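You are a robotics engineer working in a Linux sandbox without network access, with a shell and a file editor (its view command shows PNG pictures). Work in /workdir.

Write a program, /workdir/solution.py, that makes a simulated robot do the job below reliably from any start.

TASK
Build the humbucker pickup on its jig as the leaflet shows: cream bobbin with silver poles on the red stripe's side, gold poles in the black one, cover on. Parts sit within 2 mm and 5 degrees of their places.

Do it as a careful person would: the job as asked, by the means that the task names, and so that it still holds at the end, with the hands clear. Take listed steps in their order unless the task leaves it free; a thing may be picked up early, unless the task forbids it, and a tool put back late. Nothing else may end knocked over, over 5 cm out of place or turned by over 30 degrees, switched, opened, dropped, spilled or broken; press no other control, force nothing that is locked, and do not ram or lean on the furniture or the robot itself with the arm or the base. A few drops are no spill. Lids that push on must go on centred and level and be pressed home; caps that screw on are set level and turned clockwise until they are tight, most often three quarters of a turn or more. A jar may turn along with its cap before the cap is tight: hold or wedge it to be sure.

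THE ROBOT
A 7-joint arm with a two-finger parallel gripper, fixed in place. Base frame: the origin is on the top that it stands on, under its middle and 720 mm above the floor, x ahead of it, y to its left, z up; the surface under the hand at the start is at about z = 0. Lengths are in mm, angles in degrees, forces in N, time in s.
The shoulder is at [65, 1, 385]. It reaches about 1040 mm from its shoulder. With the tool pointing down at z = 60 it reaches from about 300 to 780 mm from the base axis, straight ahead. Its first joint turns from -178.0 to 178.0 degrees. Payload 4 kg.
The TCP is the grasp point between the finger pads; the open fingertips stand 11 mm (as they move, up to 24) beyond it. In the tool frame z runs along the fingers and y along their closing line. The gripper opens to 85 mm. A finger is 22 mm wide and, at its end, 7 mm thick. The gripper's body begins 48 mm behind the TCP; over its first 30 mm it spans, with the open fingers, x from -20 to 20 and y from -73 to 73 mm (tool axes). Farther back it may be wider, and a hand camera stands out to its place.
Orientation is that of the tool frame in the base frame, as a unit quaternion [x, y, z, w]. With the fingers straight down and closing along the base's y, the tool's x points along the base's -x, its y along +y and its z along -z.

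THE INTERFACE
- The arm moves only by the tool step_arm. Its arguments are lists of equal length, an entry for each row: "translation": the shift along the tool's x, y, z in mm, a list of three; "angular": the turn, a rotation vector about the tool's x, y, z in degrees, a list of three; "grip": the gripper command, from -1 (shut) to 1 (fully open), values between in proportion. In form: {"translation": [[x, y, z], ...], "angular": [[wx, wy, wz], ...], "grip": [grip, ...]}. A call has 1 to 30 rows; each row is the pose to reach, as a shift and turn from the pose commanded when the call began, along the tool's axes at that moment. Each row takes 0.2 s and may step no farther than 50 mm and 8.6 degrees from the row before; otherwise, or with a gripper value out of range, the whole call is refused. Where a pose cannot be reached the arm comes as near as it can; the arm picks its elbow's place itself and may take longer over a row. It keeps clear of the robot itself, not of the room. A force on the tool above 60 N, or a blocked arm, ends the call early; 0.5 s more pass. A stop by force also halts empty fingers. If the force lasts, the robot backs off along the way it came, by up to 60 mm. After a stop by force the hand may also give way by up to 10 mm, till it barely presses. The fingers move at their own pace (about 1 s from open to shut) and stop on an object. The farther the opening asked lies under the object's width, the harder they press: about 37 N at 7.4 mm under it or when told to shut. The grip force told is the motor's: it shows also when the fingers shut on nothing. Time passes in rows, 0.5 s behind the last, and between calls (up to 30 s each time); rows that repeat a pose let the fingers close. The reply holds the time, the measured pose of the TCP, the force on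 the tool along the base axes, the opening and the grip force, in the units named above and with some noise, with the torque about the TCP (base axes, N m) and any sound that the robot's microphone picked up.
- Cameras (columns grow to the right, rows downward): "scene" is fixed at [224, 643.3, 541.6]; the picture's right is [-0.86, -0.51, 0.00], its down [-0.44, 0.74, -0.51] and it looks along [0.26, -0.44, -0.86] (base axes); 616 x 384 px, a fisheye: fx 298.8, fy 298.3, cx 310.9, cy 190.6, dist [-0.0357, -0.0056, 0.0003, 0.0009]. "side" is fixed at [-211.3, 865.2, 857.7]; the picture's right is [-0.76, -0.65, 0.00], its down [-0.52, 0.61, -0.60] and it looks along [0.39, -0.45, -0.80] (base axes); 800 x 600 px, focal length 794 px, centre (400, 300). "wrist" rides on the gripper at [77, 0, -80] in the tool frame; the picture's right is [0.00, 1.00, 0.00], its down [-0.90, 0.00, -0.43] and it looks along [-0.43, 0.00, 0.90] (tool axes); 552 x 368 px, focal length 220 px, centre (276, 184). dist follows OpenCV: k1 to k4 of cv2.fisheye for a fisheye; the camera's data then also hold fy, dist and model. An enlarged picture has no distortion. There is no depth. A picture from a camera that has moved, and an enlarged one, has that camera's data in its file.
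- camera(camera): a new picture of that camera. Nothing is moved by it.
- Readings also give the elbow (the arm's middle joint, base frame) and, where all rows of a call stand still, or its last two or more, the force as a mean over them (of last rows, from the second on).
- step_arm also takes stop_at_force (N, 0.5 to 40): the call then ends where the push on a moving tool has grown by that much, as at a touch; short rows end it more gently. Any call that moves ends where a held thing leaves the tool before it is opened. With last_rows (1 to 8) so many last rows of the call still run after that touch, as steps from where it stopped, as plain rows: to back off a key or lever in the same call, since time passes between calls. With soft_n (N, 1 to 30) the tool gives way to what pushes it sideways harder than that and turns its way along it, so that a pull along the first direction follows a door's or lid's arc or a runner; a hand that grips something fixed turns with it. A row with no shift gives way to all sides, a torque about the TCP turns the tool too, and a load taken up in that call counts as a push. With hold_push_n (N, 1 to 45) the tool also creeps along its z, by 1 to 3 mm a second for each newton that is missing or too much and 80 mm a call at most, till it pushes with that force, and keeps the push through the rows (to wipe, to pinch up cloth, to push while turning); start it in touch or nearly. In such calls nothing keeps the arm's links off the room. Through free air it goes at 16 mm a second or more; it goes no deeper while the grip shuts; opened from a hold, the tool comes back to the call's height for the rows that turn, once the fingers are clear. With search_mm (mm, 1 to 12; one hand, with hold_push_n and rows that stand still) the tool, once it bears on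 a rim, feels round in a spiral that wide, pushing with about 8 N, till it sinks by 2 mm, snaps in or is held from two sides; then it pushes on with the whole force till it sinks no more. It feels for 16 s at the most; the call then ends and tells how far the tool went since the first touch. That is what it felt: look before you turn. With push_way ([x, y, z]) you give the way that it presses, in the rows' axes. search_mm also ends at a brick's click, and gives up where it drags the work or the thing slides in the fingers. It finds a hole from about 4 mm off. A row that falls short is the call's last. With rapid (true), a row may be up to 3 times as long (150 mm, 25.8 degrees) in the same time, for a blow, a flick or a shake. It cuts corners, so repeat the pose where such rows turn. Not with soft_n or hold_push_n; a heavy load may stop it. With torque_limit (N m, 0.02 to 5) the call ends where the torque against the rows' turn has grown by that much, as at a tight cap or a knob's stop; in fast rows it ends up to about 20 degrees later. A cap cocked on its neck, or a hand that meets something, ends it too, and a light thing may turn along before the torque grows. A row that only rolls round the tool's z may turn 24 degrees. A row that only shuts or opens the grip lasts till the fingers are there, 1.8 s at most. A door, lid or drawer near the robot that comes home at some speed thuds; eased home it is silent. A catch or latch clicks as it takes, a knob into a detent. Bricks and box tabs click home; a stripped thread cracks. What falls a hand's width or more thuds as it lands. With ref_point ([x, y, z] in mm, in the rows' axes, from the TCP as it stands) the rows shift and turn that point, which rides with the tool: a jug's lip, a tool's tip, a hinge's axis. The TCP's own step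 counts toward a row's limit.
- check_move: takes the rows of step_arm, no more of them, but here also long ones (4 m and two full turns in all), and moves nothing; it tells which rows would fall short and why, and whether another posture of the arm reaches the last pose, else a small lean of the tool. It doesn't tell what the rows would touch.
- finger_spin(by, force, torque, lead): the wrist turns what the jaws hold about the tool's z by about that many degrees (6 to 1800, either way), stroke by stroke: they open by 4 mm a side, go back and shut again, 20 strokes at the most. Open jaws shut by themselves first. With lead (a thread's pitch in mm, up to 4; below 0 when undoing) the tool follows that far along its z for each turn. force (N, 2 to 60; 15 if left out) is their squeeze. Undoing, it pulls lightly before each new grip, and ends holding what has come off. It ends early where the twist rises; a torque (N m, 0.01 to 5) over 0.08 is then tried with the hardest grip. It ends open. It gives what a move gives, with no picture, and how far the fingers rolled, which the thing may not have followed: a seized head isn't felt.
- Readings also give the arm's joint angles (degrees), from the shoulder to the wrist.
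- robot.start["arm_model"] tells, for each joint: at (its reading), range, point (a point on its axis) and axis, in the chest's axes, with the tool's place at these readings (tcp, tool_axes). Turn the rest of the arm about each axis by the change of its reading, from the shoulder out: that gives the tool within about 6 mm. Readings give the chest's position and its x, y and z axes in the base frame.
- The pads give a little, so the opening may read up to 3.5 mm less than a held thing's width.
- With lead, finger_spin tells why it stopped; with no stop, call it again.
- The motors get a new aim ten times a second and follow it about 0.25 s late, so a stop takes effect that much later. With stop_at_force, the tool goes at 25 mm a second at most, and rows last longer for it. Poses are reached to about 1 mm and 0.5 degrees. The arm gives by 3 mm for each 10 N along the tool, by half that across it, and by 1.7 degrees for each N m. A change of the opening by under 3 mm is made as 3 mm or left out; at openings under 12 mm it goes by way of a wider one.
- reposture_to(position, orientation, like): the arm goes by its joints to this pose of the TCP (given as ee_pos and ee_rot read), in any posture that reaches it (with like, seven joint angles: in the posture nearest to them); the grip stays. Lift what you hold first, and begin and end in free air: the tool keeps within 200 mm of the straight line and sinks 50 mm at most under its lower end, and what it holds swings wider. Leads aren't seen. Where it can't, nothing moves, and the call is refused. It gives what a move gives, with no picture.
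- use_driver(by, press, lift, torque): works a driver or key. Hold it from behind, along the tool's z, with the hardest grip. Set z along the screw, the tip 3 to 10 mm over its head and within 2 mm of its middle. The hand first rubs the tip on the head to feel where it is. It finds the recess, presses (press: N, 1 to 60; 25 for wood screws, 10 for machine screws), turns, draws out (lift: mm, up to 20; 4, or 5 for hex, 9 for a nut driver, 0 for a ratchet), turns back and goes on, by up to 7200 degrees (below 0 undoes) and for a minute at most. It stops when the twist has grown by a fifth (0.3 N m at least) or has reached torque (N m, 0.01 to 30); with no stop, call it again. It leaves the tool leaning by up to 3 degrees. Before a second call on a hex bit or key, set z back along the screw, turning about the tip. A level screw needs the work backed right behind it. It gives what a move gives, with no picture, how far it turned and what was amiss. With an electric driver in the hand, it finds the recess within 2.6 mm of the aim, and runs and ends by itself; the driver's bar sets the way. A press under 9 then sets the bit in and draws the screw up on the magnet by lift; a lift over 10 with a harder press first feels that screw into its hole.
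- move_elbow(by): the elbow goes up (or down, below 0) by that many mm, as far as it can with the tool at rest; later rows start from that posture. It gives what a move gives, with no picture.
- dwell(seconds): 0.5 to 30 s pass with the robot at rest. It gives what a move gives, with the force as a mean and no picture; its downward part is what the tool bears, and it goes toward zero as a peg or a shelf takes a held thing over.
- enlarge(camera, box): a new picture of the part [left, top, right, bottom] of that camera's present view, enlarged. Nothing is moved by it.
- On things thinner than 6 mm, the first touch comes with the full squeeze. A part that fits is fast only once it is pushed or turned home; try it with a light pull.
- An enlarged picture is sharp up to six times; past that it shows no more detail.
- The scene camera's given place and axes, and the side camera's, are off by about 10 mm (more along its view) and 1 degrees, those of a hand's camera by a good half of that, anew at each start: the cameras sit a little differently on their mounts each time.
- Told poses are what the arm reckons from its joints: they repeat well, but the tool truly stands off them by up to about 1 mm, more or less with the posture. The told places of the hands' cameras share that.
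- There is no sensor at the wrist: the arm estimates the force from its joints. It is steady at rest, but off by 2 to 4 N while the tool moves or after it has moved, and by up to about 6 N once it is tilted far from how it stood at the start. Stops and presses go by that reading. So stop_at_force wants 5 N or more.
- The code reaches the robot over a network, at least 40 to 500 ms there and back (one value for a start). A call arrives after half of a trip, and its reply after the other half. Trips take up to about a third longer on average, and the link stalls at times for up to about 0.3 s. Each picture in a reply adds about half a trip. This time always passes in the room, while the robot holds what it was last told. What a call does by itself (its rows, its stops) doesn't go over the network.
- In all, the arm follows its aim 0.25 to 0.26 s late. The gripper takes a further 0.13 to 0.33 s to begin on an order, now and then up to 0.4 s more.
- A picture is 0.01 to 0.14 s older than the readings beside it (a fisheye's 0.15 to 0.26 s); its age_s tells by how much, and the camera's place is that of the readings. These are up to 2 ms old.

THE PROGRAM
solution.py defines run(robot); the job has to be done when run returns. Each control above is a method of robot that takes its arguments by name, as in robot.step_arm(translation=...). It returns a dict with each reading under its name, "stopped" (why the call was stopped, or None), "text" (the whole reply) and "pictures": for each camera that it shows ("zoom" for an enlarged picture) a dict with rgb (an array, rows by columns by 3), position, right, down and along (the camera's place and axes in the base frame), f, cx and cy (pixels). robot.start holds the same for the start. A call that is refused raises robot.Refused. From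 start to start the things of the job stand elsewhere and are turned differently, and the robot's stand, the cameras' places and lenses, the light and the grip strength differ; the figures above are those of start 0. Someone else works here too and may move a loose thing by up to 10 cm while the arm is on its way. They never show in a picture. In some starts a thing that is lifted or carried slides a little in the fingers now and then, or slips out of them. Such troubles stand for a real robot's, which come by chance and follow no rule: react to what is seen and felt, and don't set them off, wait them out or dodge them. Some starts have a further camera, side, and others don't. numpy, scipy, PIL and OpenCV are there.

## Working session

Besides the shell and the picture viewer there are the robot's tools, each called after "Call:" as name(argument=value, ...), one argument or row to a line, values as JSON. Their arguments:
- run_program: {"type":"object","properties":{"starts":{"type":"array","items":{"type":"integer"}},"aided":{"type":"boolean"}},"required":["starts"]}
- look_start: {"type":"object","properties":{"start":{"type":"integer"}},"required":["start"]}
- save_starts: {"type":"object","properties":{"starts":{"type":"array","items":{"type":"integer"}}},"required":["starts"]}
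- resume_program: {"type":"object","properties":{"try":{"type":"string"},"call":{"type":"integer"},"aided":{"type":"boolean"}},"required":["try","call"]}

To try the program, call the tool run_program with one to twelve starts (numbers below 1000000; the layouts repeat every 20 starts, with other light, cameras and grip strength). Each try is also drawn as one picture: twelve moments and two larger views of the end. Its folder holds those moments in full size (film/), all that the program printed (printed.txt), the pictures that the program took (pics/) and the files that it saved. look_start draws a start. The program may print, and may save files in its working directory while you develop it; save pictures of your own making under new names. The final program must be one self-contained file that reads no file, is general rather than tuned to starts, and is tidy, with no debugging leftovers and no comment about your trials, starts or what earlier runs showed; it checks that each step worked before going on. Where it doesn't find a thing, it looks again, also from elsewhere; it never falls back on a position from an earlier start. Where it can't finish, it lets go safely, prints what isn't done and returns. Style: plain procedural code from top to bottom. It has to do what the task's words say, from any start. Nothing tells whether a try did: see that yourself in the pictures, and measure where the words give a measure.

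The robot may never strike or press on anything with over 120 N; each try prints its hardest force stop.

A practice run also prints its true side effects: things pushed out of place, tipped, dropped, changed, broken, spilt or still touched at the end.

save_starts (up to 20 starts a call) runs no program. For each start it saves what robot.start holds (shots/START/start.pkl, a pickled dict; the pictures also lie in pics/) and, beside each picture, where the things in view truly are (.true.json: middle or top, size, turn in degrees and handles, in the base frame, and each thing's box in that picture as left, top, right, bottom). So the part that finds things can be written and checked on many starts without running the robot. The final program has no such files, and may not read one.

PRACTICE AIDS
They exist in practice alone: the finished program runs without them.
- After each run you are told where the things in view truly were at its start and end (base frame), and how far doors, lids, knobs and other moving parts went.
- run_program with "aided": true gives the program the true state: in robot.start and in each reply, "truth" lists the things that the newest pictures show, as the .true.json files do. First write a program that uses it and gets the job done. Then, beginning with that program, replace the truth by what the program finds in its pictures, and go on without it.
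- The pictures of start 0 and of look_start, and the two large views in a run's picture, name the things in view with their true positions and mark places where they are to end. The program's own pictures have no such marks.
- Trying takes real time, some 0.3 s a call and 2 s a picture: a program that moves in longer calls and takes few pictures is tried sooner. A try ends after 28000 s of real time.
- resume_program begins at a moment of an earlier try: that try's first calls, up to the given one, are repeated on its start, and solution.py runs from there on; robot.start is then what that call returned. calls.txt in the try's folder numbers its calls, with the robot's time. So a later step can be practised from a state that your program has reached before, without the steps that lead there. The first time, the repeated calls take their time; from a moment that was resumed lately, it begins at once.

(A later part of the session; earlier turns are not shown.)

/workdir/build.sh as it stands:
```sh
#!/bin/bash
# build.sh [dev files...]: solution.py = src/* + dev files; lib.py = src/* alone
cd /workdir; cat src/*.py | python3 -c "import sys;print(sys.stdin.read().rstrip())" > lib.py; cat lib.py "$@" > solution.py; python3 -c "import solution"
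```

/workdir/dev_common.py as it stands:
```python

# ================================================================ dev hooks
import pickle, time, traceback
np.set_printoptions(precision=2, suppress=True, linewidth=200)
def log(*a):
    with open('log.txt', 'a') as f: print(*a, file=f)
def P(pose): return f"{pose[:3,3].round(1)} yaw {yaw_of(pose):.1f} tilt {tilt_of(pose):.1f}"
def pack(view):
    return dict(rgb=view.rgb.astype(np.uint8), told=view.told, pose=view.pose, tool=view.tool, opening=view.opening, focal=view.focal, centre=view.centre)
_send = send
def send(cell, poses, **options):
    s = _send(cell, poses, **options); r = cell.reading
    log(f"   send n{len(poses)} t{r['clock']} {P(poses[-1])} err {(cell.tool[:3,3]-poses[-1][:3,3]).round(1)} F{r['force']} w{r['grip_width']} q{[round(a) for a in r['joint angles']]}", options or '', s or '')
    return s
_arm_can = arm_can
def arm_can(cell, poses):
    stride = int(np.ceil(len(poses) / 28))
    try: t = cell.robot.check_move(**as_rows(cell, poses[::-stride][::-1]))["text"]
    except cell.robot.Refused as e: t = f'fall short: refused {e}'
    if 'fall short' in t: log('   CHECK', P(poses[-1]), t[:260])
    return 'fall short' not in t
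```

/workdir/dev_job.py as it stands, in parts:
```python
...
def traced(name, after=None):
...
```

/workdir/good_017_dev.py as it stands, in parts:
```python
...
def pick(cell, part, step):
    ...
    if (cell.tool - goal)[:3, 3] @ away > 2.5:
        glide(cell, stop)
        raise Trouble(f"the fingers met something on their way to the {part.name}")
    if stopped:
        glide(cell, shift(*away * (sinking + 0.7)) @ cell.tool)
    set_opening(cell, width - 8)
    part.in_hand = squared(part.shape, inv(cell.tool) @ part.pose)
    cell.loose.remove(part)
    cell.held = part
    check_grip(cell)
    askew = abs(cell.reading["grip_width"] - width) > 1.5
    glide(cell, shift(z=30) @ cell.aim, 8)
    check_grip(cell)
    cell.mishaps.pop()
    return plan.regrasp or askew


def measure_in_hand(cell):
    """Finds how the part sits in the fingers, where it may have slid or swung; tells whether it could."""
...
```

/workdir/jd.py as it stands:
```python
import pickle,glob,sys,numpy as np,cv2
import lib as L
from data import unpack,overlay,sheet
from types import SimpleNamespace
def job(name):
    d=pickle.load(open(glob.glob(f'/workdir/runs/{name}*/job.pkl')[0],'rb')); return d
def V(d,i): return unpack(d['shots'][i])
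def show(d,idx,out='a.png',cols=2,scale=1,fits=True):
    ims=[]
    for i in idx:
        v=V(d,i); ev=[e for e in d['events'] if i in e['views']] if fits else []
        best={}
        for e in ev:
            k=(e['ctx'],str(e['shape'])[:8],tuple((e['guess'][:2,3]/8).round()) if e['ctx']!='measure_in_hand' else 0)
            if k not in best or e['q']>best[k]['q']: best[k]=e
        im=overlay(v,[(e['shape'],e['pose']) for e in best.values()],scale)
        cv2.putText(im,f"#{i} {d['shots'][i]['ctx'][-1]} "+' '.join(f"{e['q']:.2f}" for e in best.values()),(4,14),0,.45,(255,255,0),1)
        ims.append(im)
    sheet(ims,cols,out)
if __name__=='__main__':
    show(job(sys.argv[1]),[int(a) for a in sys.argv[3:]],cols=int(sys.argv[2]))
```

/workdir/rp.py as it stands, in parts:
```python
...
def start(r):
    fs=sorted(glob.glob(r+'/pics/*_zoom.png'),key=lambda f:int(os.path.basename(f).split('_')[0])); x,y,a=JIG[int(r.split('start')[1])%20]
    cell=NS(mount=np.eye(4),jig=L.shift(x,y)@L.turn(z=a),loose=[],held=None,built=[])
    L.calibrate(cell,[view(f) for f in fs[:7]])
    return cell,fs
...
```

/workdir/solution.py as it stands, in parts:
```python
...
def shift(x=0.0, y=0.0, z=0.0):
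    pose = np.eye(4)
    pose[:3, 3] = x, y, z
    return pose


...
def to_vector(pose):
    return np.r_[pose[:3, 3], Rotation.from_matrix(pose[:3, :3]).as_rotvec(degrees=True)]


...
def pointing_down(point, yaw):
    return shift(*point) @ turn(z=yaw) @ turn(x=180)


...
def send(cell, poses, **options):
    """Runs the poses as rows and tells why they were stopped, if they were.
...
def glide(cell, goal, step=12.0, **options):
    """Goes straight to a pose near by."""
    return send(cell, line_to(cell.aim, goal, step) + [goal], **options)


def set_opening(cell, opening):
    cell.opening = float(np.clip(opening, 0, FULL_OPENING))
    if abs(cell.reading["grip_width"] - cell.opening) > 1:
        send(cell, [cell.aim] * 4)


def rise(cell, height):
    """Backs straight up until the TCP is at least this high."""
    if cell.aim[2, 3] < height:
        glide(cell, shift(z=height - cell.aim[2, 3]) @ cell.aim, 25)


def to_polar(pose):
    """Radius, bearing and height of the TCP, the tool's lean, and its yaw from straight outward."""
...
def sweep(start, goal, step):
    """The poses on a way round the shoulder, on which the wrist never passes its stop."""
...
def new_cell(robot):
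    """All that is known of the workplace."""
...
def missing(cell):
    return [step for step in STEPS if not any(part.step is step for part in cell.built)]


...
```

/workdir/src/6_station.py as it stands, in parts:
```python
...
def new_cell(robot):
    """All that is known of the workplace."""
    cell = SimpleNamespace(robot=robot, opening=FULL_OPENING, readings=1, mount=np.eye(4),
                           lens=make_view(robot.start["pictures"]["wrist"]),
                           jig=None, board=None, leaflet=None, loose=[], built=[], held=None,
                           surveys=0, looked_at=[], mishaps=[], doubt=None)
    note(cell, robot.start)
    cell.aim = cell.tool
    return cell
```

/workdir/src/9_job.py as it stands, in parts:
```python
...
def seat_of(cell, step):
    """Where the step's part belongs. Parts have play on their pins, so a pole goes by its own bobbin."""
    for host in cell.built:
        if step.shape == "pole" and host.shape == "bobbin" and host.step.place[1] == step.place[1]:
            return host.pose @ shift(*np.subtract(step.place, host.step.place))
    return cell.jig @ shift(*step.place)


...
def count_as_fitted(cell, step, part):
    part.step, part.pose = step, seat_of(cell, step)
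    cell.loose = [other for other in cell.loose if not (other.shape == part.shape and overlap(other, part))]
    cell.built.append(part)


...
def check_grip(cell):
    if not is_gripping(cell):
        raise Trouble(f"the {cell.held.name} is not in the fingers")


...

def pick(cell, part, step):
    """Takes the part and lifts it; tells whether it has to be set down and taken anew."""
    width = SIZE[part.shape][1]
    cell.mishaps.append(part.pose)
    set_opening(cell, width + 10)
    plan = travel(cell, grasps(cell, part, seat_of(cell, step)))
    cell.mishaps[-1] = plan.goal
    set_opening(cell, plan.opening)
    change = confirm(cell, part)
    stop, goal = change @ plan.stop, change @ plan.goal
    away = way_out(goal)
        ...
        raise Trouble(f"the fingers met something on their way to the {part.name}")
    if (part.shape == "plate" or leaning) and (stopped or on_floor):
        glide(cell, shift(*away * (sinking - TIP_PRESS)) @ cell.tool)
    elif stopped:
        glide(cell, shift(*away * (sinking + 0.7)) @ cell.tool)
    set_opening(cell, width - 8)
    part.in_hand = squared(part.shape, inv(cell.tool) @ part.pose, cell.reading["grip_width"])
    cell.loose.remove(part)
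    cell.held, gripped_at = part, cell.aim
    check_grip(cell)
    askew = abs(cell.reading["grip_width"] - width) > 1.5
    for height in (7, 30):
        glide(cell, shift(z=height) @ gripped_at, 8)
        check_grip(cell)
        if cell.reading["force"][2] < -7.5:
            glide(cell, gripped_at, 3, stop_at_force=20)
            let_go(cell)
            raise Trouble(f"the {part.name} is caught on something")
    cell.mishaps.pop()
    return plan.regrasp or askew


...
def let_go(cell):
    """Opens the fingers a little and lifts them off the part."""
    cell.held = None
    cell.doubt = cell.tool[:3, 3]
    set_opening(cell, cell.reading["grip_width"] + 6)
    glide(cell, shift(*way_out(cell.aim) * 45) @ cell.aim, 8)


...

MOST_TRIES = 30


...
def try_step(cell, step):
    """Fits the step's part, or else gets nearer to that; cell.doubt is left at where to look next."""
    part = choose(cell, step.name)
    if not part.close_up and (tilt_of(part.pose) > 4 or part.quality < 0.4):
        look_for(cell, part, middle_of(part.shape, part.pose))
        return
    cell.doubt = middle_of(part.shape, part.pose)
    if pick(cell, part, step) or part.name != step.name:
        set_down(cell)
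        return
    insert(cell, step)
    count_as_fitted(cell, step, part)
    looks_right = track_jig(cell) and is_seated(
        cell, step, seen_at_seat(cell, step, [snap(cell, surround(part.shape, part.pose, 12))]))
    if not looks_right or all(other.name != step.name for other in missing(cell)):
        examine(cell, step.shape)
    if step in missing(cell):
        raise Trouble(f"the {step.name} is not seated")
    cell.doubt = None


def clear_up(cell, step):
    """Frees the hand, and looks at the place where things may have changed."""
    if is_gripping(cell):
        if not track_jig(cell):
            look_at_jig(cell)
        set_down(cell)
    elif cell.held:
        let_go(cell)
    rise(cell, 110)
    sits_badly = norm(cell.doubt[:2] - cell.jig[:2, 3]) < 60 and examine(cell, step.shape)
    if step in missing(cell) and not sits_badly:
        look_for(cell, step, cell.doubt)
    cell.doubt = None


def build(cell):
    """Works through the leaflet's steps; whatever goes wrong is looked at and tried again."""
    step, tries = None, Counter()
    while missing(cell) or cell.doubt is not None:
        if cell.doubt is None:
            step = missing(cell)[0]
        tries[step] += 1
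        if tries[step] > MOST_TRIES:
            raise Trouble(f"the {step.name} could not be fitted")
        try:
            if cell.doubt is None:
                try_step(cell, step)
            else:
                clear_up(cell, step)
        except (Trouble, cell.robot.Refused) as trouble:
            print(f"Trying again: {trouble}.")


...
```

```bash
cd /workdir && f=$(ls shots/1202/pics/*wrist*.true.json | head -1); head -c 1200 $f; echo; cat truth023.py | head -30; cat t17.py | head -40
```

```text
{"time_s": 0.0, "things": [{"name": "brass baseplate", "centre": [18.0, -272.0, 25.0], "size": [113.0, 46.0, 13.0], "yaw": 135.0, "tilt": 0, "foot_top_z": [18.0, 31.0]}, {"name": "wound cream bobbin", "centre": [-28.0, -318.0, 16.0], "size": [86.0, 21.0, 14.0], "yaw": 135.0, "tilt": 0, "foot_top_z": [9.0, 23.0]}, {"name": "wound black bobbin", "centre": [-126.0, -337.0, 16.0], "size": [86.0, 21.0, 14.0], "yaw": 176.0, "tilt": 0, "foot_top_z": [9.0, 23.0]}, {"name": "silver pole piece", "centre": [353.0, -496.0, 10.0], "size": [10.0, 10.0, 19.0], "yaw": -163.0, "tilt": 0, "foot_top_z": [0.0, 19.0]}, {"name": "silver pole piece", "centre": [162.0, -545.0, 19.0], "size": [10.0, 10.0, 19.0], "yaw": 158.0, "tilt": 0, "foot_top_z": [9.0, 28.0]}, {"name": "silver pole piece", "centre": [250.0, -428.0, 10.0], "size": [10.0, 10.0, 19.0], "yaw": 48.0, "tilt": 0, "foot_top_z": [0.0, 19.0]}, {"name": "silver pole piece", "centre": [136.0, -314.0, 10.0], "size": [10.0, 10.0, 19.0], "yaw": 114.0, "tilt": 0, "foot_top_z": [0.0, 19.0]}, {"name": "gold pole piece", "centre": [187.0, -535.0, 19.0], "size": [10.0, 10.0, 19.0], "yaw": -150.0, "tilt": 0, "foot_top_z": [9.0, 28.0]}, {"name": "gold pole 
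import numpy as np
# jig(x,y,yaw); plate, cream, black (x,y,z,yaw); silver x4; gold x4 (x,y,z); cover
D={
400:((180,470,-90),(180,470,36,-90),(170,469,39,-91),(191,469,39,90),[(170,479),(170,460),(170,498),(169,440)],[(191,479),(192,440),(191,497),(192,459)],(180,470,41,-90)),
401:((389,290,45),(389,291,36,45),(396,283,39,45),(381,298,39,-135),[(403,290),(417,303),(376,263),(390,277)],[(388,305),(374,292),(361,279),(401,319)],(389,290,41,45)),
402:((99,-424,135),(99,-425,36,135),(107,-417,39,135),(92,-432,39,-45),[(87,-397),(127,-438),(100,-411),(114,-424)],[(85,-425),(99,-439),(112,-452),(71,-412)],(99,-424,41,-45)),
403:((130,420,-90),(130,420,36,-90),(118,420,39,90),(141,421,39,90),[(119,449),(119,430),(118,392),(118,411)],[(141,449),(141,412),(141,393),(140,431)],(130,420,41,-90)),
404:((424,241,-135),(424,241,36,-135),(416,248,39,45),(431,233,39,45),[(409,242),(423,255),(396,228),(436,269)],[(438,240),(425,226),(412,212),(452,253)],(424,241,41,45)),
405:((180,470,-90),(180,470,36,-90),(170,470,39,-90),(191,470,39,-90),[(170,441),(170,460),(169,498),(169,479)],[(191,498),(191,460),(191,441),(191,479)],(180,470,41,-90)),
406:((470,-180,180),(470,-180,36,180),(471,-169,39,180),(471,-191,39,0),[(481,-169),(499,-169),(461,-169),(442,-168)],[(480,-191),(461,-191),(500,-191),(442,-191)],(470,-180,41,180)),
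407:((230,470,-90),(231,470,36,-90),(220,469,39,-90),(242,469,39,90),[(220,441),(220,498),(220,479),(220,460)],[(242,440),(242,498),(242,460),(242,479)],(231,469,41,-90)),
408:((460,134,-135),(459,134,36,-135),(451,142,39,-135),(466,126,39,-135),[(431,122),(444,135),(471,163),(457,149)],[(446,106),(486,147),(460,120),(473,133)],(459,134,41,-134)),
409:((230,420,-90),(231,420,36,-90),(220,420,39,90),(242,420,39,90),[(220,449),(220,391),(220,430),(220,411)],[(242,392),(242,430),(242,411),(242,449)],(231,420,41,90)),
410:((420,-180,180),(421,-180,36,180),(421,-168,39,-180),(421,-190,39,180),[(392,-168),(430,-169),(411,-169),(449,-169)],[(393,-190),(430,-191),(449,-191),(412,-191)],(421,-180,41,0)),
411:((230,420,-90),(230,420,36,-90),(218,420,39,-90),(240,420,39,-90),[(218,411),(218,449),(218,430),(218,392)],[(240,449),(241,392),(240,430),(241,411)],(230,420,41,90)),
}
# fine offsets of parts against the jig alone, in each two-view examination
import sys,glob,pickle,numpy as np
from jd import *
from numpy.linalg import inv,norm
np.set_printoptions(precision=2,suppress=True,linewidth=200)
def P(shape,pose): return SimpleNamespace(shape=shape,pose=pose)
def stage_views(d):
    idx=[i for i,s in enumerate(d['shots']) if s['ctx'][-2:]==['examine','look_at_jig']]
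    return [(a,b) for a,b in zip(idx[::2],idx[1::2]) if b==a+1]
def measure(d,pair):
    views=[V(d,i) for i in pair]
    ev=[e for e in d['events'] if e['views']==list(pair) and e['ctx']=='fit_jig']
    asm=[e for e in ev if not isinstance(e['shape'],str)][0]
    jig=[e for e in ev if isinstance(e['shape'],str) and e['shape']=='jig'][0]['pose']
    n=len(asm['shape'])-1
    out={}
    for e in d['events']:
        if e['views']==list(pair) and e['ctx']=='seen_at_seat' and e['q']>0.4:
            o=L.to_vector(inv(jig)@e['pose'])
            k=(e['shape'],round(o[0]/19+.5) if e['shape']=='pole' else 0,int(np.sign(o[1])) if e['shape'] in('pole','bobbin') else 0)
            if e['shape']=='pole': o[0]-=(k[1]-.5)*19.05
            o[1]-=k[2]*11
            if e['shape']=='pole' and abs(o[2]-51.5)>1.5: continue
            if k not in out or e['q']>out[k][1]: out[k]=o,e['q']
    return jig,n,out
if __name__=='__main__':
  for f in sorted(g for p in sys.argv[1:] for g in glob.glob(f'runs/{p}*/job.pkl')):
    d=pickle.load(open(f,'rb')); print(f.split('/')[1])
    for pair in stage_views(d):
        jig,n,out=measure(d,pair)
        print('  ',n,jig[:3,3],' '.join(f"{k[0][:2]}({o[0]:.1f},{o[1]:.1f}{'' if k[0]=='pole' else f',{(o[5]+90)%180-90:.1f}'})" for k,(o,q) in sorted(out.items(),key=lambda t:(t[0][2],t[0][1]))))
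```

```bash
cd /workdir && python - <<'E'
import re
p='src/9_job.py'; s=open(p).read()
def rep(a,b):
    global s
    assert s.count(a)==1,a
    s=s.replace(a,b)
rep('''    part.step, part.pose = step, seat_of(cell, step)
''','''    part.step, part.seen_at, part.pose = step, part.pose, seat_of(cell, step)
''')
rep('''def pick(cell, part, step):
    """Takes the part and lifts it; tells whether it has to be set down and taken anew."""
''','''def take_hold(cell, part, step):
    """Shuts the fingers on the part; tells whether it has to be set down and taken anew."""
''')
rep('''    cell.held, gripped_at = part, cell.aim
    check_grip(cell)
    askew = abs(cell.reading["grip_width"] - width) > 1.5
    for height in (7, 30):
''','''    cell.held = part
    check_grip(cell)
    return plan.regrasp or abs(cell.reading["grip_width"] - width) > 1.5


def lift(cell):
    """Lifts the held part, unless it is caught on something."""
    part, gripped_at = cell.held, cell.aim
    for height in (7, 30):
''')
rep('''    cell.mishaps.pop()
    return plan.regrasp or askew
''','''    cell.mishaps.pop()
''')
rep('''    if pick(cell, part, step) or part.name != step.name:
''','''    regrasp = take_hold(cell, part, step)
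    lift(cell)
    if regrasp or part.name != step.name:
''')
rep('''MOST_TRIES = 30
''','''MOST_TRIES, MOST_CENTRINGS, WELL_CENTRED = 30, 2, 1.2
''')
rep('''def build(cell):
''','''def centre_cover(cell):
    """The parts' play on their pins can add up: shifting the cover draws them all back to the middle."""
    cover = cell.built[-1]
    way = (cover.pose - cover.seen_at)[:2, 3]
    if norm(way) < WELL_CENTRED or cell.centrings == MOST_CENTRINGS:
        return
    cell.centrings += 1
    cover.pose, cell.doubt = cover.seen_at, cover.seen_at[:3, 3]
    cell.loose.append(cell.built.pop())
    take_hold(cell, cover, cover.step)
    glide(cell, shift(*way) @ cell.aim)
    let_go(cell)


def build(cell):
''')
rep('''                clear_up(cell, step)
        except''','''                clear_up(cell, step)
            if not missing(cell):
                centre_cover(cell)
        except''')
open(p,'w').write(s)
p='src/6_station.py'; s=open(p).read()
rep('surveys=0, looked_at','surveys=0, centrings=0, looked_at')
open(p,'w').write(s)
E
grep -n "lift" src/*.py
cat > dev_centre.py <<'E'

WELL_CENTRED = 0.0
traced('take_hold')
_centre = centre_cover
def centre_cover(cell):
    c = cell.built[-1]
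    log('CENTRE off', to_vector(inv(c.pose) @ c.seen_at))
    if cell.centrings == 0 and norm((c.pose - c.seen_at)[:2, 3]) < 1.2:
        # test: push it off centre first
        a = np.radians(cell.robot.start['ee_pos'][0] * 37 % 360)
        c.pose = c.pose @ shift(2.0 * np.cos(a), 2.0 * np.sin(a))
        log('CENTRE deliberately to', 2 * np.cos(a), 2 * np.sin(a))
        globals()['MOST_CENTRINGS'] = 3
        globals()['WELL_CENTRED'] = 0.0
        _centre(cell)
        return
    globals()['WELL_CENTRED'] = 1.0
    _centre(cell)
E
./build.sh dev_common.py dev_job.py dev_centre.py
```

```text
src/5_motion.py:107:    for lift, pull in product((None, 0, 15, 30, 50, 80, 130, 220), (0, 60, 130)):
src/5_motion.py:108:        if lift is None and (pull or cell.held or lowest < 100):
src/5_motion.py:111:        if lift is not None:
src/5_motion.py:112:            level = max(start[2, 3], goal[2, 3], lowest + lift)
src/9_job.py:192:def lift(cell):
src/9_job.py:228:    """Opens the fingers a little and lifts them off the part."""
src/9_job.py:321:    lift(cell)
```

```bash
cd /workdir && sed -i 's/^def lift(cell):/def lift_held(cell):/; s/^    lift(cell)$/    lift_held(cell)/' src/9_job.py && sed -i "s/a = np.radians(cell.robot.start\['ee_pos'\]\[0\] \* 37 % 360)/a = np.radians(cell.reading['clock'] * 37 % 360)/" dev_centre.py && ./build.sh dev_common.py dev_job.py dev_centre.py && grep -n "lift_held" solution.py
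```

```text
1632:def lift_held(cell):
1761:    lift_held(cell)
```

Call:
run_program(
  starts=[1406,822,1421,1433,1439,1448],
)

```text
start 1406: the program ran to its end; ended at 691 s after 416 calls; force stops 0; side effects: none; picture: runs/056_start1406/film.png
truly, at the start (base frame, mm): brass baseplate middle [305.0, -130.0, 25.0], turned 180.0 degrees; wound cream bobbin middle [305.0, -195.0, 16.0], turned 180.0 degrees; wound black bobbin middle [308.0, -275.0, 16.0], turned -33.0 degrees; silver pole piece middle [699.0, -117.0, 23.0], turned 180.0 degrees; silver pole piece middle [704.0, -241.0, 19.0], turned 41.0 degrees; silver pole piece middle [524.0, -96.0, 19.0], turned 83.0 degrees; silver pole piece middle [576.0, -185.0, 19.0], turned -67.0 degrees; gold pole piece middle [725.0, -269.0, 19.0], turned -90.0 degrees; gold pole piece middle [640.0, -96.0, 19.0], turned 49.0 degrees; gold pole piece middle [405.0, -99.0, 19.0], turned -76.0 degrees; gold pole piece middle [556.0, -109.0, 19.0], turned -14.0 degrees; black pickup cover middle [616.0, -295.0, 16.0], turned -171.0 degrees; pickup jig middle [470.0, -180.0, 24.0], turned 180.0 degrees; pickup parts board middle [470.0, -190.0, 9.0], turned 180.0 degrees; pickup leaflet middle [470.0, -440.0, 133.0], turned 180.0 degrees
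truly, at the end (base frame, mm): brass baseplate middle [470.0, -181.0, 36.0], turned 180.0 degrees; wound cream bobbin middle [471.0, -170.0, 39.0], turned 180.0 degrees; wound black bobbin middle [471.0, -192.0, 39.0], turned 0.0 degrees; silver pole piece middle [499.0, -170.0, 42.0], turned -91.0 degrees; silver pole piece middle [480.0, -170.0, 42.0], turned 49.0 degrees; silver pole piece middle [442.0, -170.0, 42.0], turned 76.0 degrees; silver pole piece middle [461.0, -170.0, 42.0], turned -138.0 degrees; gold pole piece middle [480.0, -192.0, 42.0], turned -92.0 degrees; gold pole piece middle [442.0, -192.0, 42.0], turned 39.0 degrees; gold pole piece middle [461.0, -192.0, 42.0], turned -118.0 degrees; gold pole piece middle [499.0, -192.0, 42.0], turned 1.0 degrees; black pickup cover middle [470.0, -181.0, 41.0], turned 180.0 degrees; pickup jig middle [470.0, -180.0, 24.0], turned 180.0 degrees; pickup parts board middle [470.0, -190.0, 9.0], turned 180.0 degrees; pickup leaflet middle [470.0, -440.0, 133.0], turned 180.0 degrees
The pickup is built.

start 822: the program ran to its end; ended at 577 s after 374 calls; force stops 0; side effects: none; picture: runs/056_start822/film.png
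truly, at the start (base frame, mm): brass baseplate middle [18.0, -272.0, 25.0], turned 135.0 degrees; wound cream bobbin middle [-28.0, -318.0, 16.0], turned 135.0 degrees; wound black bobbin middle [-126.0, -337.0, 16.0], turned 176.0 degrees; silver pole piece middle [353.0, -496.0, 10.0], turned -163.0 degrees; silver pole piece middle [162.0, -545.0, 19.0], turned 158.0 degrees; silver pole piece middle [250.0, -428.0, 10.0], turned 48.0 degrees; silver pole piece middle [136.0, -314.0, 10.0], turned 114.0 degrees; gold pole piece middle [187.0, -535.0, 19.0], turned -150.0 degrees; gold pole piece middle [308.0, -494.0, 10.0], turned -146.0 degrees; gold pole piece middle [255.0, -491.0, 23.0], turned 135.0 degrees; gold pole piece middle [209.0, -441.0, 19.0], turned -95.0 degrees; black pickup cover middle [218.0, -619.0, 17.0], turned -31.0 degrees
truly, at the end (base frame, mm): brass baseplate middle [99.0, -424.0, 36.0], turned 135.0 degrees; wound cream bobbin middle [106.0, -416.0, 39.0], turned 135.0 degrees; wound black bobbin middle [90.0, -432.0, 39.0], turned -45.0 degrees; silver pole piece middle [113.0, -423.0, 42.0], turned 178.0 degrees; silver pole piece middle [126.0, -436.0, 42.0], turned -122.0 degrees; silver pole piece middle [99.0, -409.0, 42.0], turned 29.0 degrees; silver pole piece middle [86.0, -396.0, 42.0], turned -146.0 degrees; gold pole piece middle [83.0, -425.0, 42.0], turned -150.0 degrees; gold pole piece middle [97.0, -438.0, 42.0], turned -66.0 degrees; gold pole piece middle [111.0, -452.0, 42.0], turned -135.0 degrees; gold pole piece middle [70.0, -412.0, 42.0], turned -87.0 degrees; black pickup cover middle [97.0, -424.0, 41.0], turned -45.0 degrees; pickup jig middle [99.0, -424.0, 24.0], turned 135.0 degrees; pickup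 parts board middle [92.0, -431.0, 9.0], turned 135.0 degrees; pickup leaflet middle [-54.0, -637.0, 133.0], turned 137.0 degrees
The pickup is built.

start 1421: the program ran to its end; ended at 651 s after 400 calls; force stops 0; side effects: none; picture: runs/056_start1421/film.png
truly, at the start (base frame, mm): brass baseplate middle [541.0, 371.0, 25.0], turned 45.0 degrees; wound cream bobbin middle [562.0, 467.0, 16.0], turned 133.0 degrees; wound black bobbin middle [443.0, 433.0, 16.0], turned 166.0 degrees; silver pole piece middle [337.0, 8.0, 10.0], turned -150.0 degrees; silver pole piece middle [314.0, 78.0, 10.0], turned 106.0 degrees; silver pole piece middle [434.0, 233.0, 19.0], turned -113.0 degrees; silver pole piece middle [541.0, 255.0, 10.0], turned -24.0 degrees; gold pole piece middle [160.0, 189.0, 19.0], turned 27.0 degrees; gold pole piece middle [300.0, 230.0, 19.0], turned -81.0 degrees; gold pole piece middle [322.0, 134.0, 23.0], turned 45.0 degrees; gold pole piece middle [421.0, 198.0, 19.0], turned 179.0 degrees; black pickup cover middle [233.0, 279.0, 17.0], turned 65.0 degrees; pickup leaflet middle [171.0, 457.0, 133.0], turned 50.0 degrees; pickup jig middle [389.0, 290.0, 24.0], turned 45.0 degrees; pickup parts board middle [382.0, 297.0, 9.0], turned 45.0 degrees
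truly, at the end (base frame, mm): brass baseplate middle [389.0, 289.0, 36.0], turned 45.0 degrees; wound cream bobbin middle [397.0, 282.0, 39.0], turned 45.0 degrees; wound black bobbin middle [382.0, 297.0, 39.0], turned -135.0 degrees; silver pole piece middle [390.0, 275.0, 42.0], turned -104.0 degrees; silver pole piece middle [417.0, 302.0, 42.0], turned -160.0 degrees; silver pole piece middle [376.0, 262.0, 42.0], turned -175.0 degrees; silver pole piece middle [404.0, 288.0, 42.0], turned 5.0 degrees; gold pole piece middle [375.0, 290.0, 42.0], turned 6.0 degrees; gold pole piece middle [361.0, 277.0, 42.0], turned -1.0 degrees; gold pole piece middle [388.0, 304.0, 42.0], turned 60.0 degrees; gold pole piece middle [401.0, 317.0, 42.0], turned -170.0 degrees; black pickup cover middle [390.0, 289.0, 41.0], turned 45.0 degrees; pickup jig middle [389.0, 290.0, 24.0], turned 45.0 degrees; pickup parts board middle [382.0, 297.0, 9.0], turned 45.0 degrees; pickup leaflet middle [171.0, 457.0, 133.0], turned 50.0 degrees; blue flannel middle [581.0, 693.0, 17.0], its own corners [[550.0, 621.0, 1.0], [652.0, 661.0, 2.0], [633.0, 778.0, 7.0], [472.0, 689.0, 3.0]], 30% lying open
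Trying again: the baseplate is not in the fingers.
The pickup is built.

start 1433: the program ran to its end; ended at 623 s after 367 calls; force stops 0; side effects: none; picture: runs/056_start1433/film.png
truly, at the start (base frame, mm): brass baseplate middle [645.0, -120.0, 25.0], turned 0.0 degrees; wound cream bobbin middle [707.0, -3.0, 16.0], turned -31.0 degrees; wound black bobbin middle [601.0, 27.0, 16.0], turned -172.0 degrees; silver pole piece middle [257.0, -229.0, 10.0], turned 11.0 degrees; silver pole piece middle [274.0, -54.0, 19.0], turned 23.0 degrees; silver pole piece middle [323.0, -91.0, 23.0], turned 0.0 degrees; silver pole piece middle [631.0, -184.0, 10.0], turned -92.0 degrees; gold pole piece middle [251.0, -91.0, 23.0], turned 0.0 degrees; gold pole piece middle [224.0, 2.0, 19.0], turned -145.0 degrees; gold pole piece middle [392.0, -145.0, 19.0], turned -63.0 degrees; gold pole piece middle [473.0, -137.0, 19.0], turned 177.0 degrees; black pickup cover middle [305.0, -5.0, 17.0], turned 0.0 degrees; pickup jig middle [480.0, -70.0, 24.0], turned 0.0 degrees; pickup leaflet middle [548.0, 168.0, 133.0], turned 0.0 degrees; pickup parts board middle [480.0, -60.0, 9.0], turned 0.0 degrees; blue flannel middle [901.0, 80.0, 17.0], its own corners [[828.0, 50.0, 1.0], [928.0, 6.0, 2.0], [997.0, 103.0, 7.0], [821.0, 154.0, 3.0]], 30% lying open
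truly, at the end (base frame, mm): brass baseplate middle [480.0, -70.0, 36.0], turned 0.0 degrees; wound cream bobbin middle [479.0, -81.0, 39.0], turned 0.0 degrees; wound black bobbin middle [479.0, -60.0, 39.0], turned -180.0 degrees; silver pole piece middle [451.0, -81.0, 42.0], turned 136.0 degrees; silver pole piece middle [470.0, -81.0, 42.0], turned 10.0 degrees; silver pole piece middle [489.0, -81.0, 42.0], turned 15.0 degrees; silver pole piece middle [508.0, -81.0, 42.0], turned -97.0 degrees; gold pole piece middle [489.0, -60.0, 42.0], turned 15.0 degrees; gold pole piece middle [470.0, -60.0, 42.0], turned -169.0 degrees; gold pole piece middle [508.0, -59.0, 42.0], turned -45.0 degrees; gold pole piece middle [451.0, -60.0, 42.0], turned -72.0 degrees; black pickup cover middle [479.0, -71.0, 41.0], turned 0.0 degrees; pickup jig middle [480.0, -70.0, 24.0], turned 0.0 degrees; pickup parts board middle [480.0, -60.0, 9.0], turned 0.0 degrees; pickup leaflet middle [548.0, 168.0, 133.0], turned 0.0 degrees; blue flannel middle [901.0, 80.0, 17.0], its own corners [[828.0, 50.0, 1.0], [928.0, 6.0, 2.0], [997.0, 103.0, 7.0], [821.0, 154.0, 3.0]], 30% lying open
The pickup is built.

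start 1439: the program ran to its end; ended at 755 s after 457 calls; force stops 0; side effects: none; picture: runs/056_start1439/film.png
truly, at the start (base frame, mm): brass baseplate middle [53.0, -237.0, 25.0], turned 135.0 degrees; wound cream bobbin middle [7.0, -283.0, 16.0], turned 135.0 degrees; wound black bobbin middle [-93.0, -322.0, 15.0], turned 163.0 degrees; silver pole piece middle [412.0, -440.0, 10.0], turned 151.0 degrees; silver pole piece middle [269.0, -531.0, 19.0], turned 111.0 degrees; silver pole piece middle [234.0, -336.0, 10.0], turned 9.0 degrees; silver pole piece middle [156.0, -267.0, 5.0], turned -41.0 degrees; gold pole piece middle [216.0, -540.0, 19.0], turned 70.0 degrees; gold pole piece middle [278.0, -607.0, 19.0], turned -94.0 degrees; gold pole piece middle [177.0, -238.0, 10.0], turned 96.0 degrees; gold pole piece middle [253.0, -366.0, 10.0], turned 93.0 degrees; black pickup cover middle [30.0, -439.0, 17.0], turned 160.0 degrees; pickup jig middle [134.0, -389.0, 24.0], turned 135.0 degrees; pickup parts board middle [127.0, -396.0, 9.0], turned 135.0 degrees; pickup leaflet middle [-76.0, -562.0, 133.0], turned 133.0 degrees
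truly, at the end (base frame, mm): brass baseplate middle [135.0, -389.0, 36.0], turned 135.0 degrees; wound cream bobbin middle [142.0, -381.0, 39.0], turned 135.0 degrees; wound black bobbin middle [127.0, -396.0, 39.0], turned 135.0 degrees; silver pole piece middle [163.0, -401.0, 42.0], turned -152.0 degrees; silver pole piece middle [149.0, -387.0, 42.0], turned 125.0 degrees; silver pole piece middle [136.0, -374.0, 42.0], turned 93.0 degrees; silver pole piece middle [122.0, -361.0, 42.0], turned 90.0 degrees; gold pole piece middle [133.0, -403.0, 42.0], turned 61.0 degrees; gold pole piece middle [106.0, -376.0, 42.0], turned -86.0 degrees; gold pole piece middle [147.0, -416.0, 42.0], turned 179.0 degrees; gold pole piece middle [120.0, -389.0, 42.0], turned 83.0 degrees; black pickup cover middle [134.0, -389.0, 41.0], turned -45.0 degrees; pickup jig middle [134.0, -389.0, 24.0], turned 135.0 degrees; pickup parts board middle [127.0, -396.0, 9.0], turned 135.0 degrees; pickup leaflet middle [-76.0, -562.0, 133.0], turned 133.0 degrees; blue flannel middle [-269.0, -197.0, 17.0], its own corners [[-197.0, -228.0, 1.0], [-237.0, -126.0, 2.0], [-354.0, -145.0, 7.0], [-265.0, -306.0, 3.0]], 30% lying open
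The pickup is built.

start 1448: the program ran to its end; ended at 736 s after 400 calls; force stops 0; side effects: none; picture: runs/056_start1448/film.png
truly, at the start (base frame, mm): brass baseplate middle [308.0, 53.0, 25.0], turned -135.0 degrees; wound cream bobbin middle [354.0, 7.0, 16.0], turned -135.0 degrees; wound black bobbin middle [424.0, -67.0, 14.0], turned -104.0 degrees; silver pole piece middle [540.0, 383.0, 10.0], turned 155.0 degrees; silver pole piece middle [681.0, 265.0, 19.0], turned 81.0 degrees; silver pole piece middle [477.0, 302.0, 10.0], turned 29.0 degrees; silver pole piece middle [276.0, 112.0, 10.0], turned 116.0 degrees; gold pole piece middle [537.0, 189.0, 19.0], turned -58.0 degrees; gold pole piece middle [600.0, 262.0, 19.0], turned -21.0 degrees; gold pole piece middle [412.0, 202.0, 19.0], turned -52.0 degrees; gold pole piece middle [448.0, 268.0, 10.0], turned -160.0 degrees; black pickup cover middle [643.0, 192.0, 17.0], turned 138.0 degrees
truly, at the end (base frame, mm): brass baseplate middle [460.0, 135.0, 36.0], turned -135.0 degrees; wound cream bobbin middle [452.0, 143.0, 39.0], turned -135.0 degrees; wound black bobbin middle [468.0, 127.0, 39.0], turned -135.0 degrees; silver pole piece middle [459.0, 149.0, 42.0], turned 146.0 degrees; silver pole piece middle [472.0, 163.0, 42.0], turned 179.0 degrees; silver pole piece middle [445.0, 136.0, 42.0], turned 13.0 degrees; silver pole piece middle [432.0, 123.0, 42.0], turned 126.0 degrees; gold pole piece middle [461.0, 121.0, 42.0], turned -62.0 degrees; gold pole piece middle [448.0, 107.0, 42.0], turned -29.0 degrees; gold pole piece middle [474.0, 134.0, 42.0], turned -58.0 degrees; gold pole piece middle [488.0, 147.0, 42.0], turned -62.0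 degrees; black pickup cover middle [460.0, 135.0, 41.0], turned -135.0 degrees; pickup jig middle [460.0, 134.0, 24.0], turned -135.0 degrees; pickup parts board middle [467.0, 127.0, 9.0], turned -135.0 degrees; pickup leaflet middle [655.0, -55.0, 133.0], turned -134.0 degrees; blue flannel middle [268.0, -269.0, 17.0], its own corners [[299.0, -197.0, 1.0], [197.0, -237.0, 2.0], [216.0, -354.0, 7.0], [377.0, -265.0, 3.0]], 30% lying open
The pickup is built.
```

```bash
cd /workdir && python t20.py 056; for r in runs/056*; do echo $r; grep -E "CENTRE|END" $r/log.txt; done; awk '/CENTRE/{f=1} f' runs/056_start822/log.txt | grep -v fit-share | cut -c1-210 | head -120
```

```text
056_start1406 q0.95 0.77 cover [-0.3  0.4] 0.5 yaw -0.1 poles mean [-0.8  0.6] [-0.7  0.5] worst 1.2
056_start1421 q0.94 0.76 cover [-0.3 -1.4] 1.4 yaw -0.4 poles mean [-0.4 -0.7] [-0.6 -0.8] worst 1.3
056_start1433 q0.93 0.69 cover [-1.8 -1.0] 2.1 yaw 0.1 poles mean [-1.4 -0.5] [-1.1 -0.8] worst 1.7
056_start1439 q0.96 0.79 cover [-0.2  0.4] 0.4 yaw 0.0 poles mean [ 0.1 -0.3] [ 0.3 -0.3] worst 0.5
056_start1448 q0.93 0.80 cover [0.6 0.1] 0.6 yaw 0.1 poles mean [0.2 0.0] [0.0 0.0] worst 0.3
056_start822 q0.94 0.68 cover [1.4 0.9] 1.6 yaw 0.0 poles mean [1.3 0.2] [1.4 0.3] worst 1.6
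runs/056_start1406
CENTRE off [ 0.14  0.12  0.09  0.01 -0.03  0.23]
CENTRE deliberately to -1.622127637978668 1.1699153499744106
CENTRE off [-0.85  0.68  0.1  -0.18  0.43  0.23]
CENTRE off [ 0.07  0.94  0.2  -0.2  -0.06  0.13]
END t 690.6 cpu 92 built 12 shots 104
runs/056_start1421
CENTRE off [-0.75  0.46 -0.4   0.52 -0.53 -0.51]
CENTRE deliberately to -1.1727447134716193 -1.6200832808915626
CENTRE off [-0.19 -0.75 -0.72  0.22 -0.38  0.26]
END t 651.2 cpu 89 built 12 shots 101
runs/056_start1433
CENTRE off [-0.06 -0.85 -0.25  0.07  0.    0.2 ]
CENTRE deliberately to -1.7691619504301797 -0.9327732806797602
CENTRE off [ 0.44 -0.08 -0.73 -3.09 -0.23  0.08]
END t 623.3 cpu 77 built 12 shots 94
runs/056_start1439
CENTRE off [-0.25  0.3   0.07  0.1   0.01  0.08]
CENTRE deliberately to 0.15691819145569041 -1.993834667466256
CENTRE off [ 0.31 -1.01 -0.14  0.51 -0.04  0.02]
CENTRE off [-0.12  0.53 -0.17 -0.07 -0.09  0.03]
END t 755.1 cpu 94 built 12 shots 108
runs/056_start1448
CENTRE off [ 0.13  0.54  0.02 -0.24  0.1   0.27]
CENTRE deliberately to -1.9380314628137454 0.4939980254454611
CENTRE off [-1.14  0.79 -0.02 -0.54 -0.09  0.13]
CENTRE off [ 0.19  0.19 -0.   -0.23 -0.14  0.07]
END t 735.6 cpu 85 built 12 shots 99
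runs/056_start822
CENTRE off [-0.23 -0.21 -0.02 -0.12  0.13 -0.2 ]
CENTRE deliberately to 0.8704621987446323 1.8006375428043981
CENTRE off [-0.29  0.6   0.11  0.21  0.35 -0.3 ]
END t 577.1 cpu 79 built 12 shots 94
CENTRE off [-0.23 -0.21 -0.02 -0.12  0.13 -0.2 ]
CENTRE deliberately to 0.8704621987446323 1.8006375428043981
> take_hold t546.6 cover cover
   send n4 t549.4 [ 184.8 -445.2  124.9] yaw -135.1 tilt 0.0 err [ 0.4  0.2 -0.3] F[0.0, 0.3, 0.2] w58.9 q[-60, 44, 23, 104, -26, 38, -38]  
   send n19 t554.9 [  98.8 -425.    94.6] yaw -45.1 tilt 0.2 err [ 0.1 -0.2 -0.4] F[1.1, -0.1, 0.6] w58.9 q[-86, 44, -2, 111, 3, 25, 37]  
    plan {'cost': 0.3, 'regrasp': False, 'span': 48.3, 'opening': 58.3} goal [  98.8 -425.    60.6] yaw -45.1 tilt 0.2
 > confirm t554.9 cover
   snap #91 ['confirm'] f516
     fit cover #[91] q0.85 moved [ 1.4   0.02  0.   -0.   -0.    0.11]
    confirmed cover q0.47 [  97.9 -424.    48.6] yaw 135.0 tilt 0.2
   send n2 t556.1 [  97.8 -424.    94.6] yaw -45.0 tilt 0.2 err [ 0.2  0.1 -0.3] F[-0.1, -1.0, -0.3] w58.9 q[-87, 44, -2, 111, 3, 25, 37]  
   send n13 t559.3 [  97.8 -424.    60.6] yaw -45.0 tilt 0.2 err [ 0.1  0.6 -0.4] F[0.3, -1.0, 0.5] w58.9 q[-86, 48, -2, 111, 3, 20, 37] {'stop_at_force': 7} 
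   send n4 t561.1 [  97.8 -423.9   60.6] yaw -45.0 tilt 0.2 err [-0.   0.4 -0.2] F[-0.1, -1.3, 0.7] w48.4 q[-86, 48, -2, 111, 4, 20, 37]  
   send n2 t562.0 [  95.6 -424.5   60.5] yaw -45.0 tilt 0.2 err [ 0.7 -0.1  0.2] F[2.3, -0.7, 0.9] w48.4 q[-87, 48, -2, 111, 4, 20, 37]  
> let_go t562.0
   send n4 t563.8 [  95.7 -424.5   60.6] yaw -45.0 tilt 0.2 err [-0.3  0.2 -0.2] F[0.4, -0.1, 0.1] w54.8 q[-87, 48, -2, 111, 4, 20, 37]  
   send n7 t565.8 [  95.6 -424.5  105.5] yaw -44.9 tilt 0.2 err [-0.  -0.4 -0.1] F[0.7, -0.3, -1.2] w54.8 q[-87, 42, -2, 111, 3, 27, 38]  
> clear_up t565.8 cover
   send n2 t566.8 [  95.6 -424.6  110. ] yaw -44.9 tilt 0.2 err [ 0.3 -0.5 -0.4] F[-0.3, -0.8, -1.7] w54.8 q[-87, 42, -3, 111, 3, 27, 38]  
 > examine t566.8 cover
   send n4 t568.8 [  95.7 -424.6  109.9] yaw -44.9 tilt 0.2 err [ 0.2 -0.5 -0.4] F[-0.4, -0.7, -1.6] w84.8 q[-87, 42, -3, 111, 3, 27, 38]  
  > look_at_jig t568.8
   send n15 t572.5 [  77.1 -338.1  125. ] yaw -134.9 tilt 0.0 err [-0.3  0.4  0.4] F[-0.1, 0.1, 0.4] w84.8 q[-74, 35, 18, 127, -28, 21, -20]  
    plan {'cost': 0.3} goal [  77.1 -338.1  125. ] yaw -134.9 tilt 0.0
   snap #92 ['look_at_jig'] f452
   send n7 t574.8 [ 185.5 -446.1  125. ] yaw -134.9 tilt 0.0 err [ 0.1 -0.  -0.9] F[0.1, -0.1, -1.1] w84.8 q[-59, 44, 24, 103, -27, 38, -37]  
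    plan {'cost': 0.3} goal [ 185.5 -446.1  125. ] yaw -134.9 tilt 0.0
   snap #93 ['look_at_jig'] f438
   > fit_jig t574.8
     fit assembly #[92, 93] q0.33 moved [ 0.31  0.12  0.    0.    0.   -0.05]
     fit assembly #[92, 93] q0.22 moved [ 0.93  0.11  0.    0.    0.   -0.01]
     fit assembly #[92, 93] q0.33 moved [-1.68  0.12  0.    0.    0.   -0.04]
     fit jig #[92, 93] q0.95 moved [ 0.01 -0.06 -0.02 -0.07  0.04 -0.06]
     fit bobbin #[92, 93] q0.03 moved [ 0.08 -0.56  0.07  0.    0.   -0.09]
     fit bobbin #[92, 93] q0.01 moved [ 0.06 -0.04  0.07  0.    0.   -0.1 ]
    jig True [  98.2 -424.8    0. ] yaw 135.0 tilt 0.0 
  > seen_at_seat t574.8 cover
     fit cover #[92, 93] q0.40 moved [-0.29  0.6   0.11  0.21  0.35 -0.3 ]
     fit cover #[92, 93] q0.48 moved [ 0.04  0.73 -0.28  1.14  0.8   0.07]
     fit cover #[92, 93] q0.25 moved [-0.16  0.85  0.33 -0.09  0.38  0.14]
     fit cover #[92, 93] q0.14 moved [-0.18  0.84 -1.31 -0.4  -0.34  0.15]
     fit cover #[92, 93] q0.05 moved [-0.63  0.8   0.25 -0.18 -0.13  0.12]
     fit cover #[92, 93] q0.01 moved [ 1.02  0.79  0.33 -0.31 -0.43  0.15]
    at seat [-0.29  0.6   0.11  0.21  0.35 -0.3 ] cover q0.40 [  98.  -425.4   48.7] yaw 134.7 tilt 0.4
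CENTRE off [-0.29  0.6   0.11  0.21  0.35 -0.3 ]
   send n4 t577.1 [ 185.5 -446.1  180. ] yaw -134.9 tilt 0.0 err [-0.  -0.7  0. ] F[-0.3, 0.3, -0.5] w84.8 q[-57, 39, 27, 102, -23, 46, -40]  
END t 577.1 cpu 79 built 12 shots 94
```

```bash
cd /workdir && cat > dev_play.py <<'E'

def run(robot):
    cell = new_cell(robot)
    def truth():
        t = robot.camera(camera='wrist')['truth']
        g = lambda w: np.mean([x['centre'][:2] for x in t if w in x['name']], axis=0)
        return np.array([g(w) for w in ('jig', 'baseplate', 'bobbin', 'pole', 'cover')])
    yaw = min((0, 180), key=lambda y: abs(to_polar(pointing_down((469, -180, 100), y))[5]))
    send(cell, sweep(cell.aim, pointing_down((469, -180, 130), yaw), 20) + [pointing_down((469, -180, 130), yaw)])
    set_opening(cell, 60)
    glide(cell, pointing_down((469, -180, 60.8), yaw), 5)
    set_opening(cell, 40)
    for way in ((-1, 0), (1, 0), (0, 1), (0, -1)):
        way = np.array(way, float)
        glide(cell, shift(*way * 7) @ cell.aim, 1.5)
        rows = []
        for k in range(14):
            glide(cell, shift(*way * 1.37) @ cell.aim)
            t = truth(); rows.append((t[1:] - t[0]) @ way)
        print(way, 'plate, bobbins, poles, cover:', np.mean(rows, axis=0).round(2), 'cover', [int(r[-1]) for r in rows], 'F', cell.reading['force'])
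    set_opening(cell, 60)
    rise(cell, 120)
E
./build.sh dev_play.py
```

```text
(no output)
```

Call:
resume_program(
  try="055_start1406",
  call=526,
  aided=true,
)

```text
start 1406: the program crashed; ended at 852 s after 0 calls; force stops 0; side effects: none; picture: runs/057_start1406/film.png
truly, at the start (base frame, mm): brass baseplate middle [305.0, -130.0, 25.0], turned 180.0 degrees; wound cream bobbin middle [305.0, -195.0, 16.0], turned 180.0 degrees; wound black bobbin middle [308.0, -275.0, 16.0], turned -33.0 degrees; silver pole piece middle [699.0, -117.0, 23.0], turned 180.0 degrees; silver pole piece middle [704.0, -241.0, 19.0], turned 41.0 degrees; silver pole piece middle [524.0, -96.0, 19.0], turned 83.0 degrees; silver pole piece middle [576.0, -185.0, 19.0], turned -67.0 degrees; gold pole piece middle [725.0, -269.0, 19.0], turned -90.0 degrees; gold pole piece middle [640.0, -96.0, 19.0], turned 49.0 degrees; gold pole piece middle [405.0, -99.0, 19.0], turned -76.0 degrees; gold pole piece middle [556.0, -109.0, 19.0], turned -14.0 degrees; black pickup cover middle [616.0, -295.0, 16.0], turned -171.0 degrees; pickup jig middle [470.0, -180.0, 24.0], turned 180.0 degrees; pickup parts board middle [470.0, -190.0, 9.0], turned 180.0 degrees; pickup leaflet middle [470.0, -440.0, 133.0], turned 180.0 degrees
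truly, at the end (base frame, mm): brass baseplate middle [469.0, -180.0, 36.0], turned 180.0 degrees; wound cream bobbin middle [469.0, -169.0, 39.0], turned 180.0 degrees; wound black bobbin middle [469.0, -191.0, 39.0], turned 0.0 degrees; silver pole piece middle [440.0, -169.0, 42.0], turned 44.0 degrees; silver pole piece middle [497.0, -169.0, 42.0], turned 117.0 degrees; silver pole piece middle [459.0, -169.0, 42.0], turned 77.0 degrees; silver pole piece middle [478.0, -169.0, 42.0], turned -139.0 degrees; gold pole piece middle [459.0, -191.0, 42.0], turned -91.0 degrees; gold pole piece middle [440.0, -191.0, 42.0], turned 39.0 degrees; gold pole piece middle [497.0, -191.0, 42.0], turned 16.0 degrees; gold pole piece middle [478.0, -191.0, 42.0], turned -19.0 degrees; black pickup cover middle [468.0, -180.0, 41.0], turned 180.0 degrees; pickup jig middle [470.0, -180.0, 24.0], turned 180.0 degrees; pickup parts board middle [470.0, -190.0, 9.0], turned 180.0 degrees; pickup leaflet middle [470.0, -440.0, 133.0], turned 180.0 degrees
Traceback (most recent call last):
  File "solution.py", line 1848, in run
    cell = new_cell(robot)
  File "solution.py", line 1001, in new_cell
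    lens=make_view(robot.start["pictures"]["wrist"]),
                   ~~~~~~~~~~~~~~~~~~~~~~~^^^^^^^^^
KeyError: 'wrist'
```

```bash
cd /workdir && sed -i "s/^    cell = new_cell(robot)$/    robot.start['pictures'] = robot.camera(camera='wrist')['pictures']; cell = new_cell(robot)/" dev_play.py && ./build.sh dev_play.py
```

```text
(no output)
```

Call:
resume_program(
  try="055_start1406",
  call=526,
  aided=true,
)

```text
start 1406: the program crashed; ended at 879 s after 24 calls; force stops 0; side effects: pu cover is still touched; picture: runs/058_start1406/film.png
truly, at the start (base frame, mm): brass baseplate middle [305.0, -130.0, 25.0], turned 180.0 degrees; wound cream bobbin middle [305.0, -195.0, 16.0], turned 180.0 degrees; wound black bobbin middle [308.0, -275.0, 16.0], turned -33.0 degrees; silver pole piece middle [699.0, -117.0, 23.0], turned 180.0 degrees; silver pole piece middle [704.0, -241.0, 19.0], turned 41.0 degrees; silver pole piece middle [524.0, -96.0, 19.0], turned 83.0 degrees; silver pole piece middle [576.0, -185.0, 19.0], turned -67.0 degrees; gold pole piece middle [725.0, -269.0, 19.0], turned -90.0 degrees; gold pole piece middle [640.0, -96.0, 19.0], turned 49.0 degrees; gold pole piece middle [405.0, -99.0, 19.0], turned -76.0 degrees; gold pole piece middle [556.0, -109.0, 19.0], turned -14.0 degrees; black pickup cover middle [616.0, -295.0, 16.0], turned -171.0 degrees; pickup jig middle [470.0, -180.0, 24.0], turned 180.0 degrees; pickup parts board middle [470.0, -190.0, 9.0], turned 180.0 degrees; pickup leaflet middle [470.0, -440.0, 133.0], turned 180.0 degrees
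truly, at the end (base frame, mm): brass baseplate middle [455.0, -180.0, 36.0], turned -180.0 degrees; silver pole piece middle [426.0, -169.0, 42.0], turned 45.0 degrees; silver pole piece middle [483.0, -169.0, 42.0], turned 117.0 degrees; silver pole piece middle [445.0, -169.0, 42.0], turned 78.0 degrees; silver pole piece middle [464.0, -169.0, 42.0], turned -139.0 degrees; gold pole piece middle [445.0, -191.0, 42.0], turned -90.0 degrees; gold pole piece middle [426.0, -191.0, 42.0], turned 40.0 degrees; gold pole piece middle [483.0, -191.0, 42.0], turned 16.0 degrees; gold pole piece middle [464.0, -191.0, 42.0], turned -18.0 degrees; black pickup cover middle [454.0, -180.0, 41.0], turned -180.0 degrees; pickup jig middle [455.0, -180.0, 24.0], turned -180.0 degrees; pickup parts board middle [469.0, -190.0, 9.0], turned 180.0 degrees; pickup leaflet middle [470.0, -440.0, 133.0], turned 180.0 degrees
  return _methods._mean(a, axis=axis, dtype=dtype,
  ret = ret.dtype.type(ret / rcount)
Traceback (most recent call last):
  File "solution.py", line 1864, in run
    t = truth(); rows.append((t[1:] - t[0]) @ way)
  File "solution.py", line 1852, in truth
    return np.array([g(w) for w in ('jig', 'baseplate', 'bobbin', 'pole', 'cover')])
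           ~~~~~~~~^^^^^^^^^^^^^^^^^^^^^^^^^^^^^^^^^^^^^^^^^^^^^^^^^^^^^^^^^^^^^^^^^
ValueError: setting an array element with a sequence. The requested array has an inhomogeneous shape after 1 dimensions. The detected shape was (5,) + inhomogeneous part.
```

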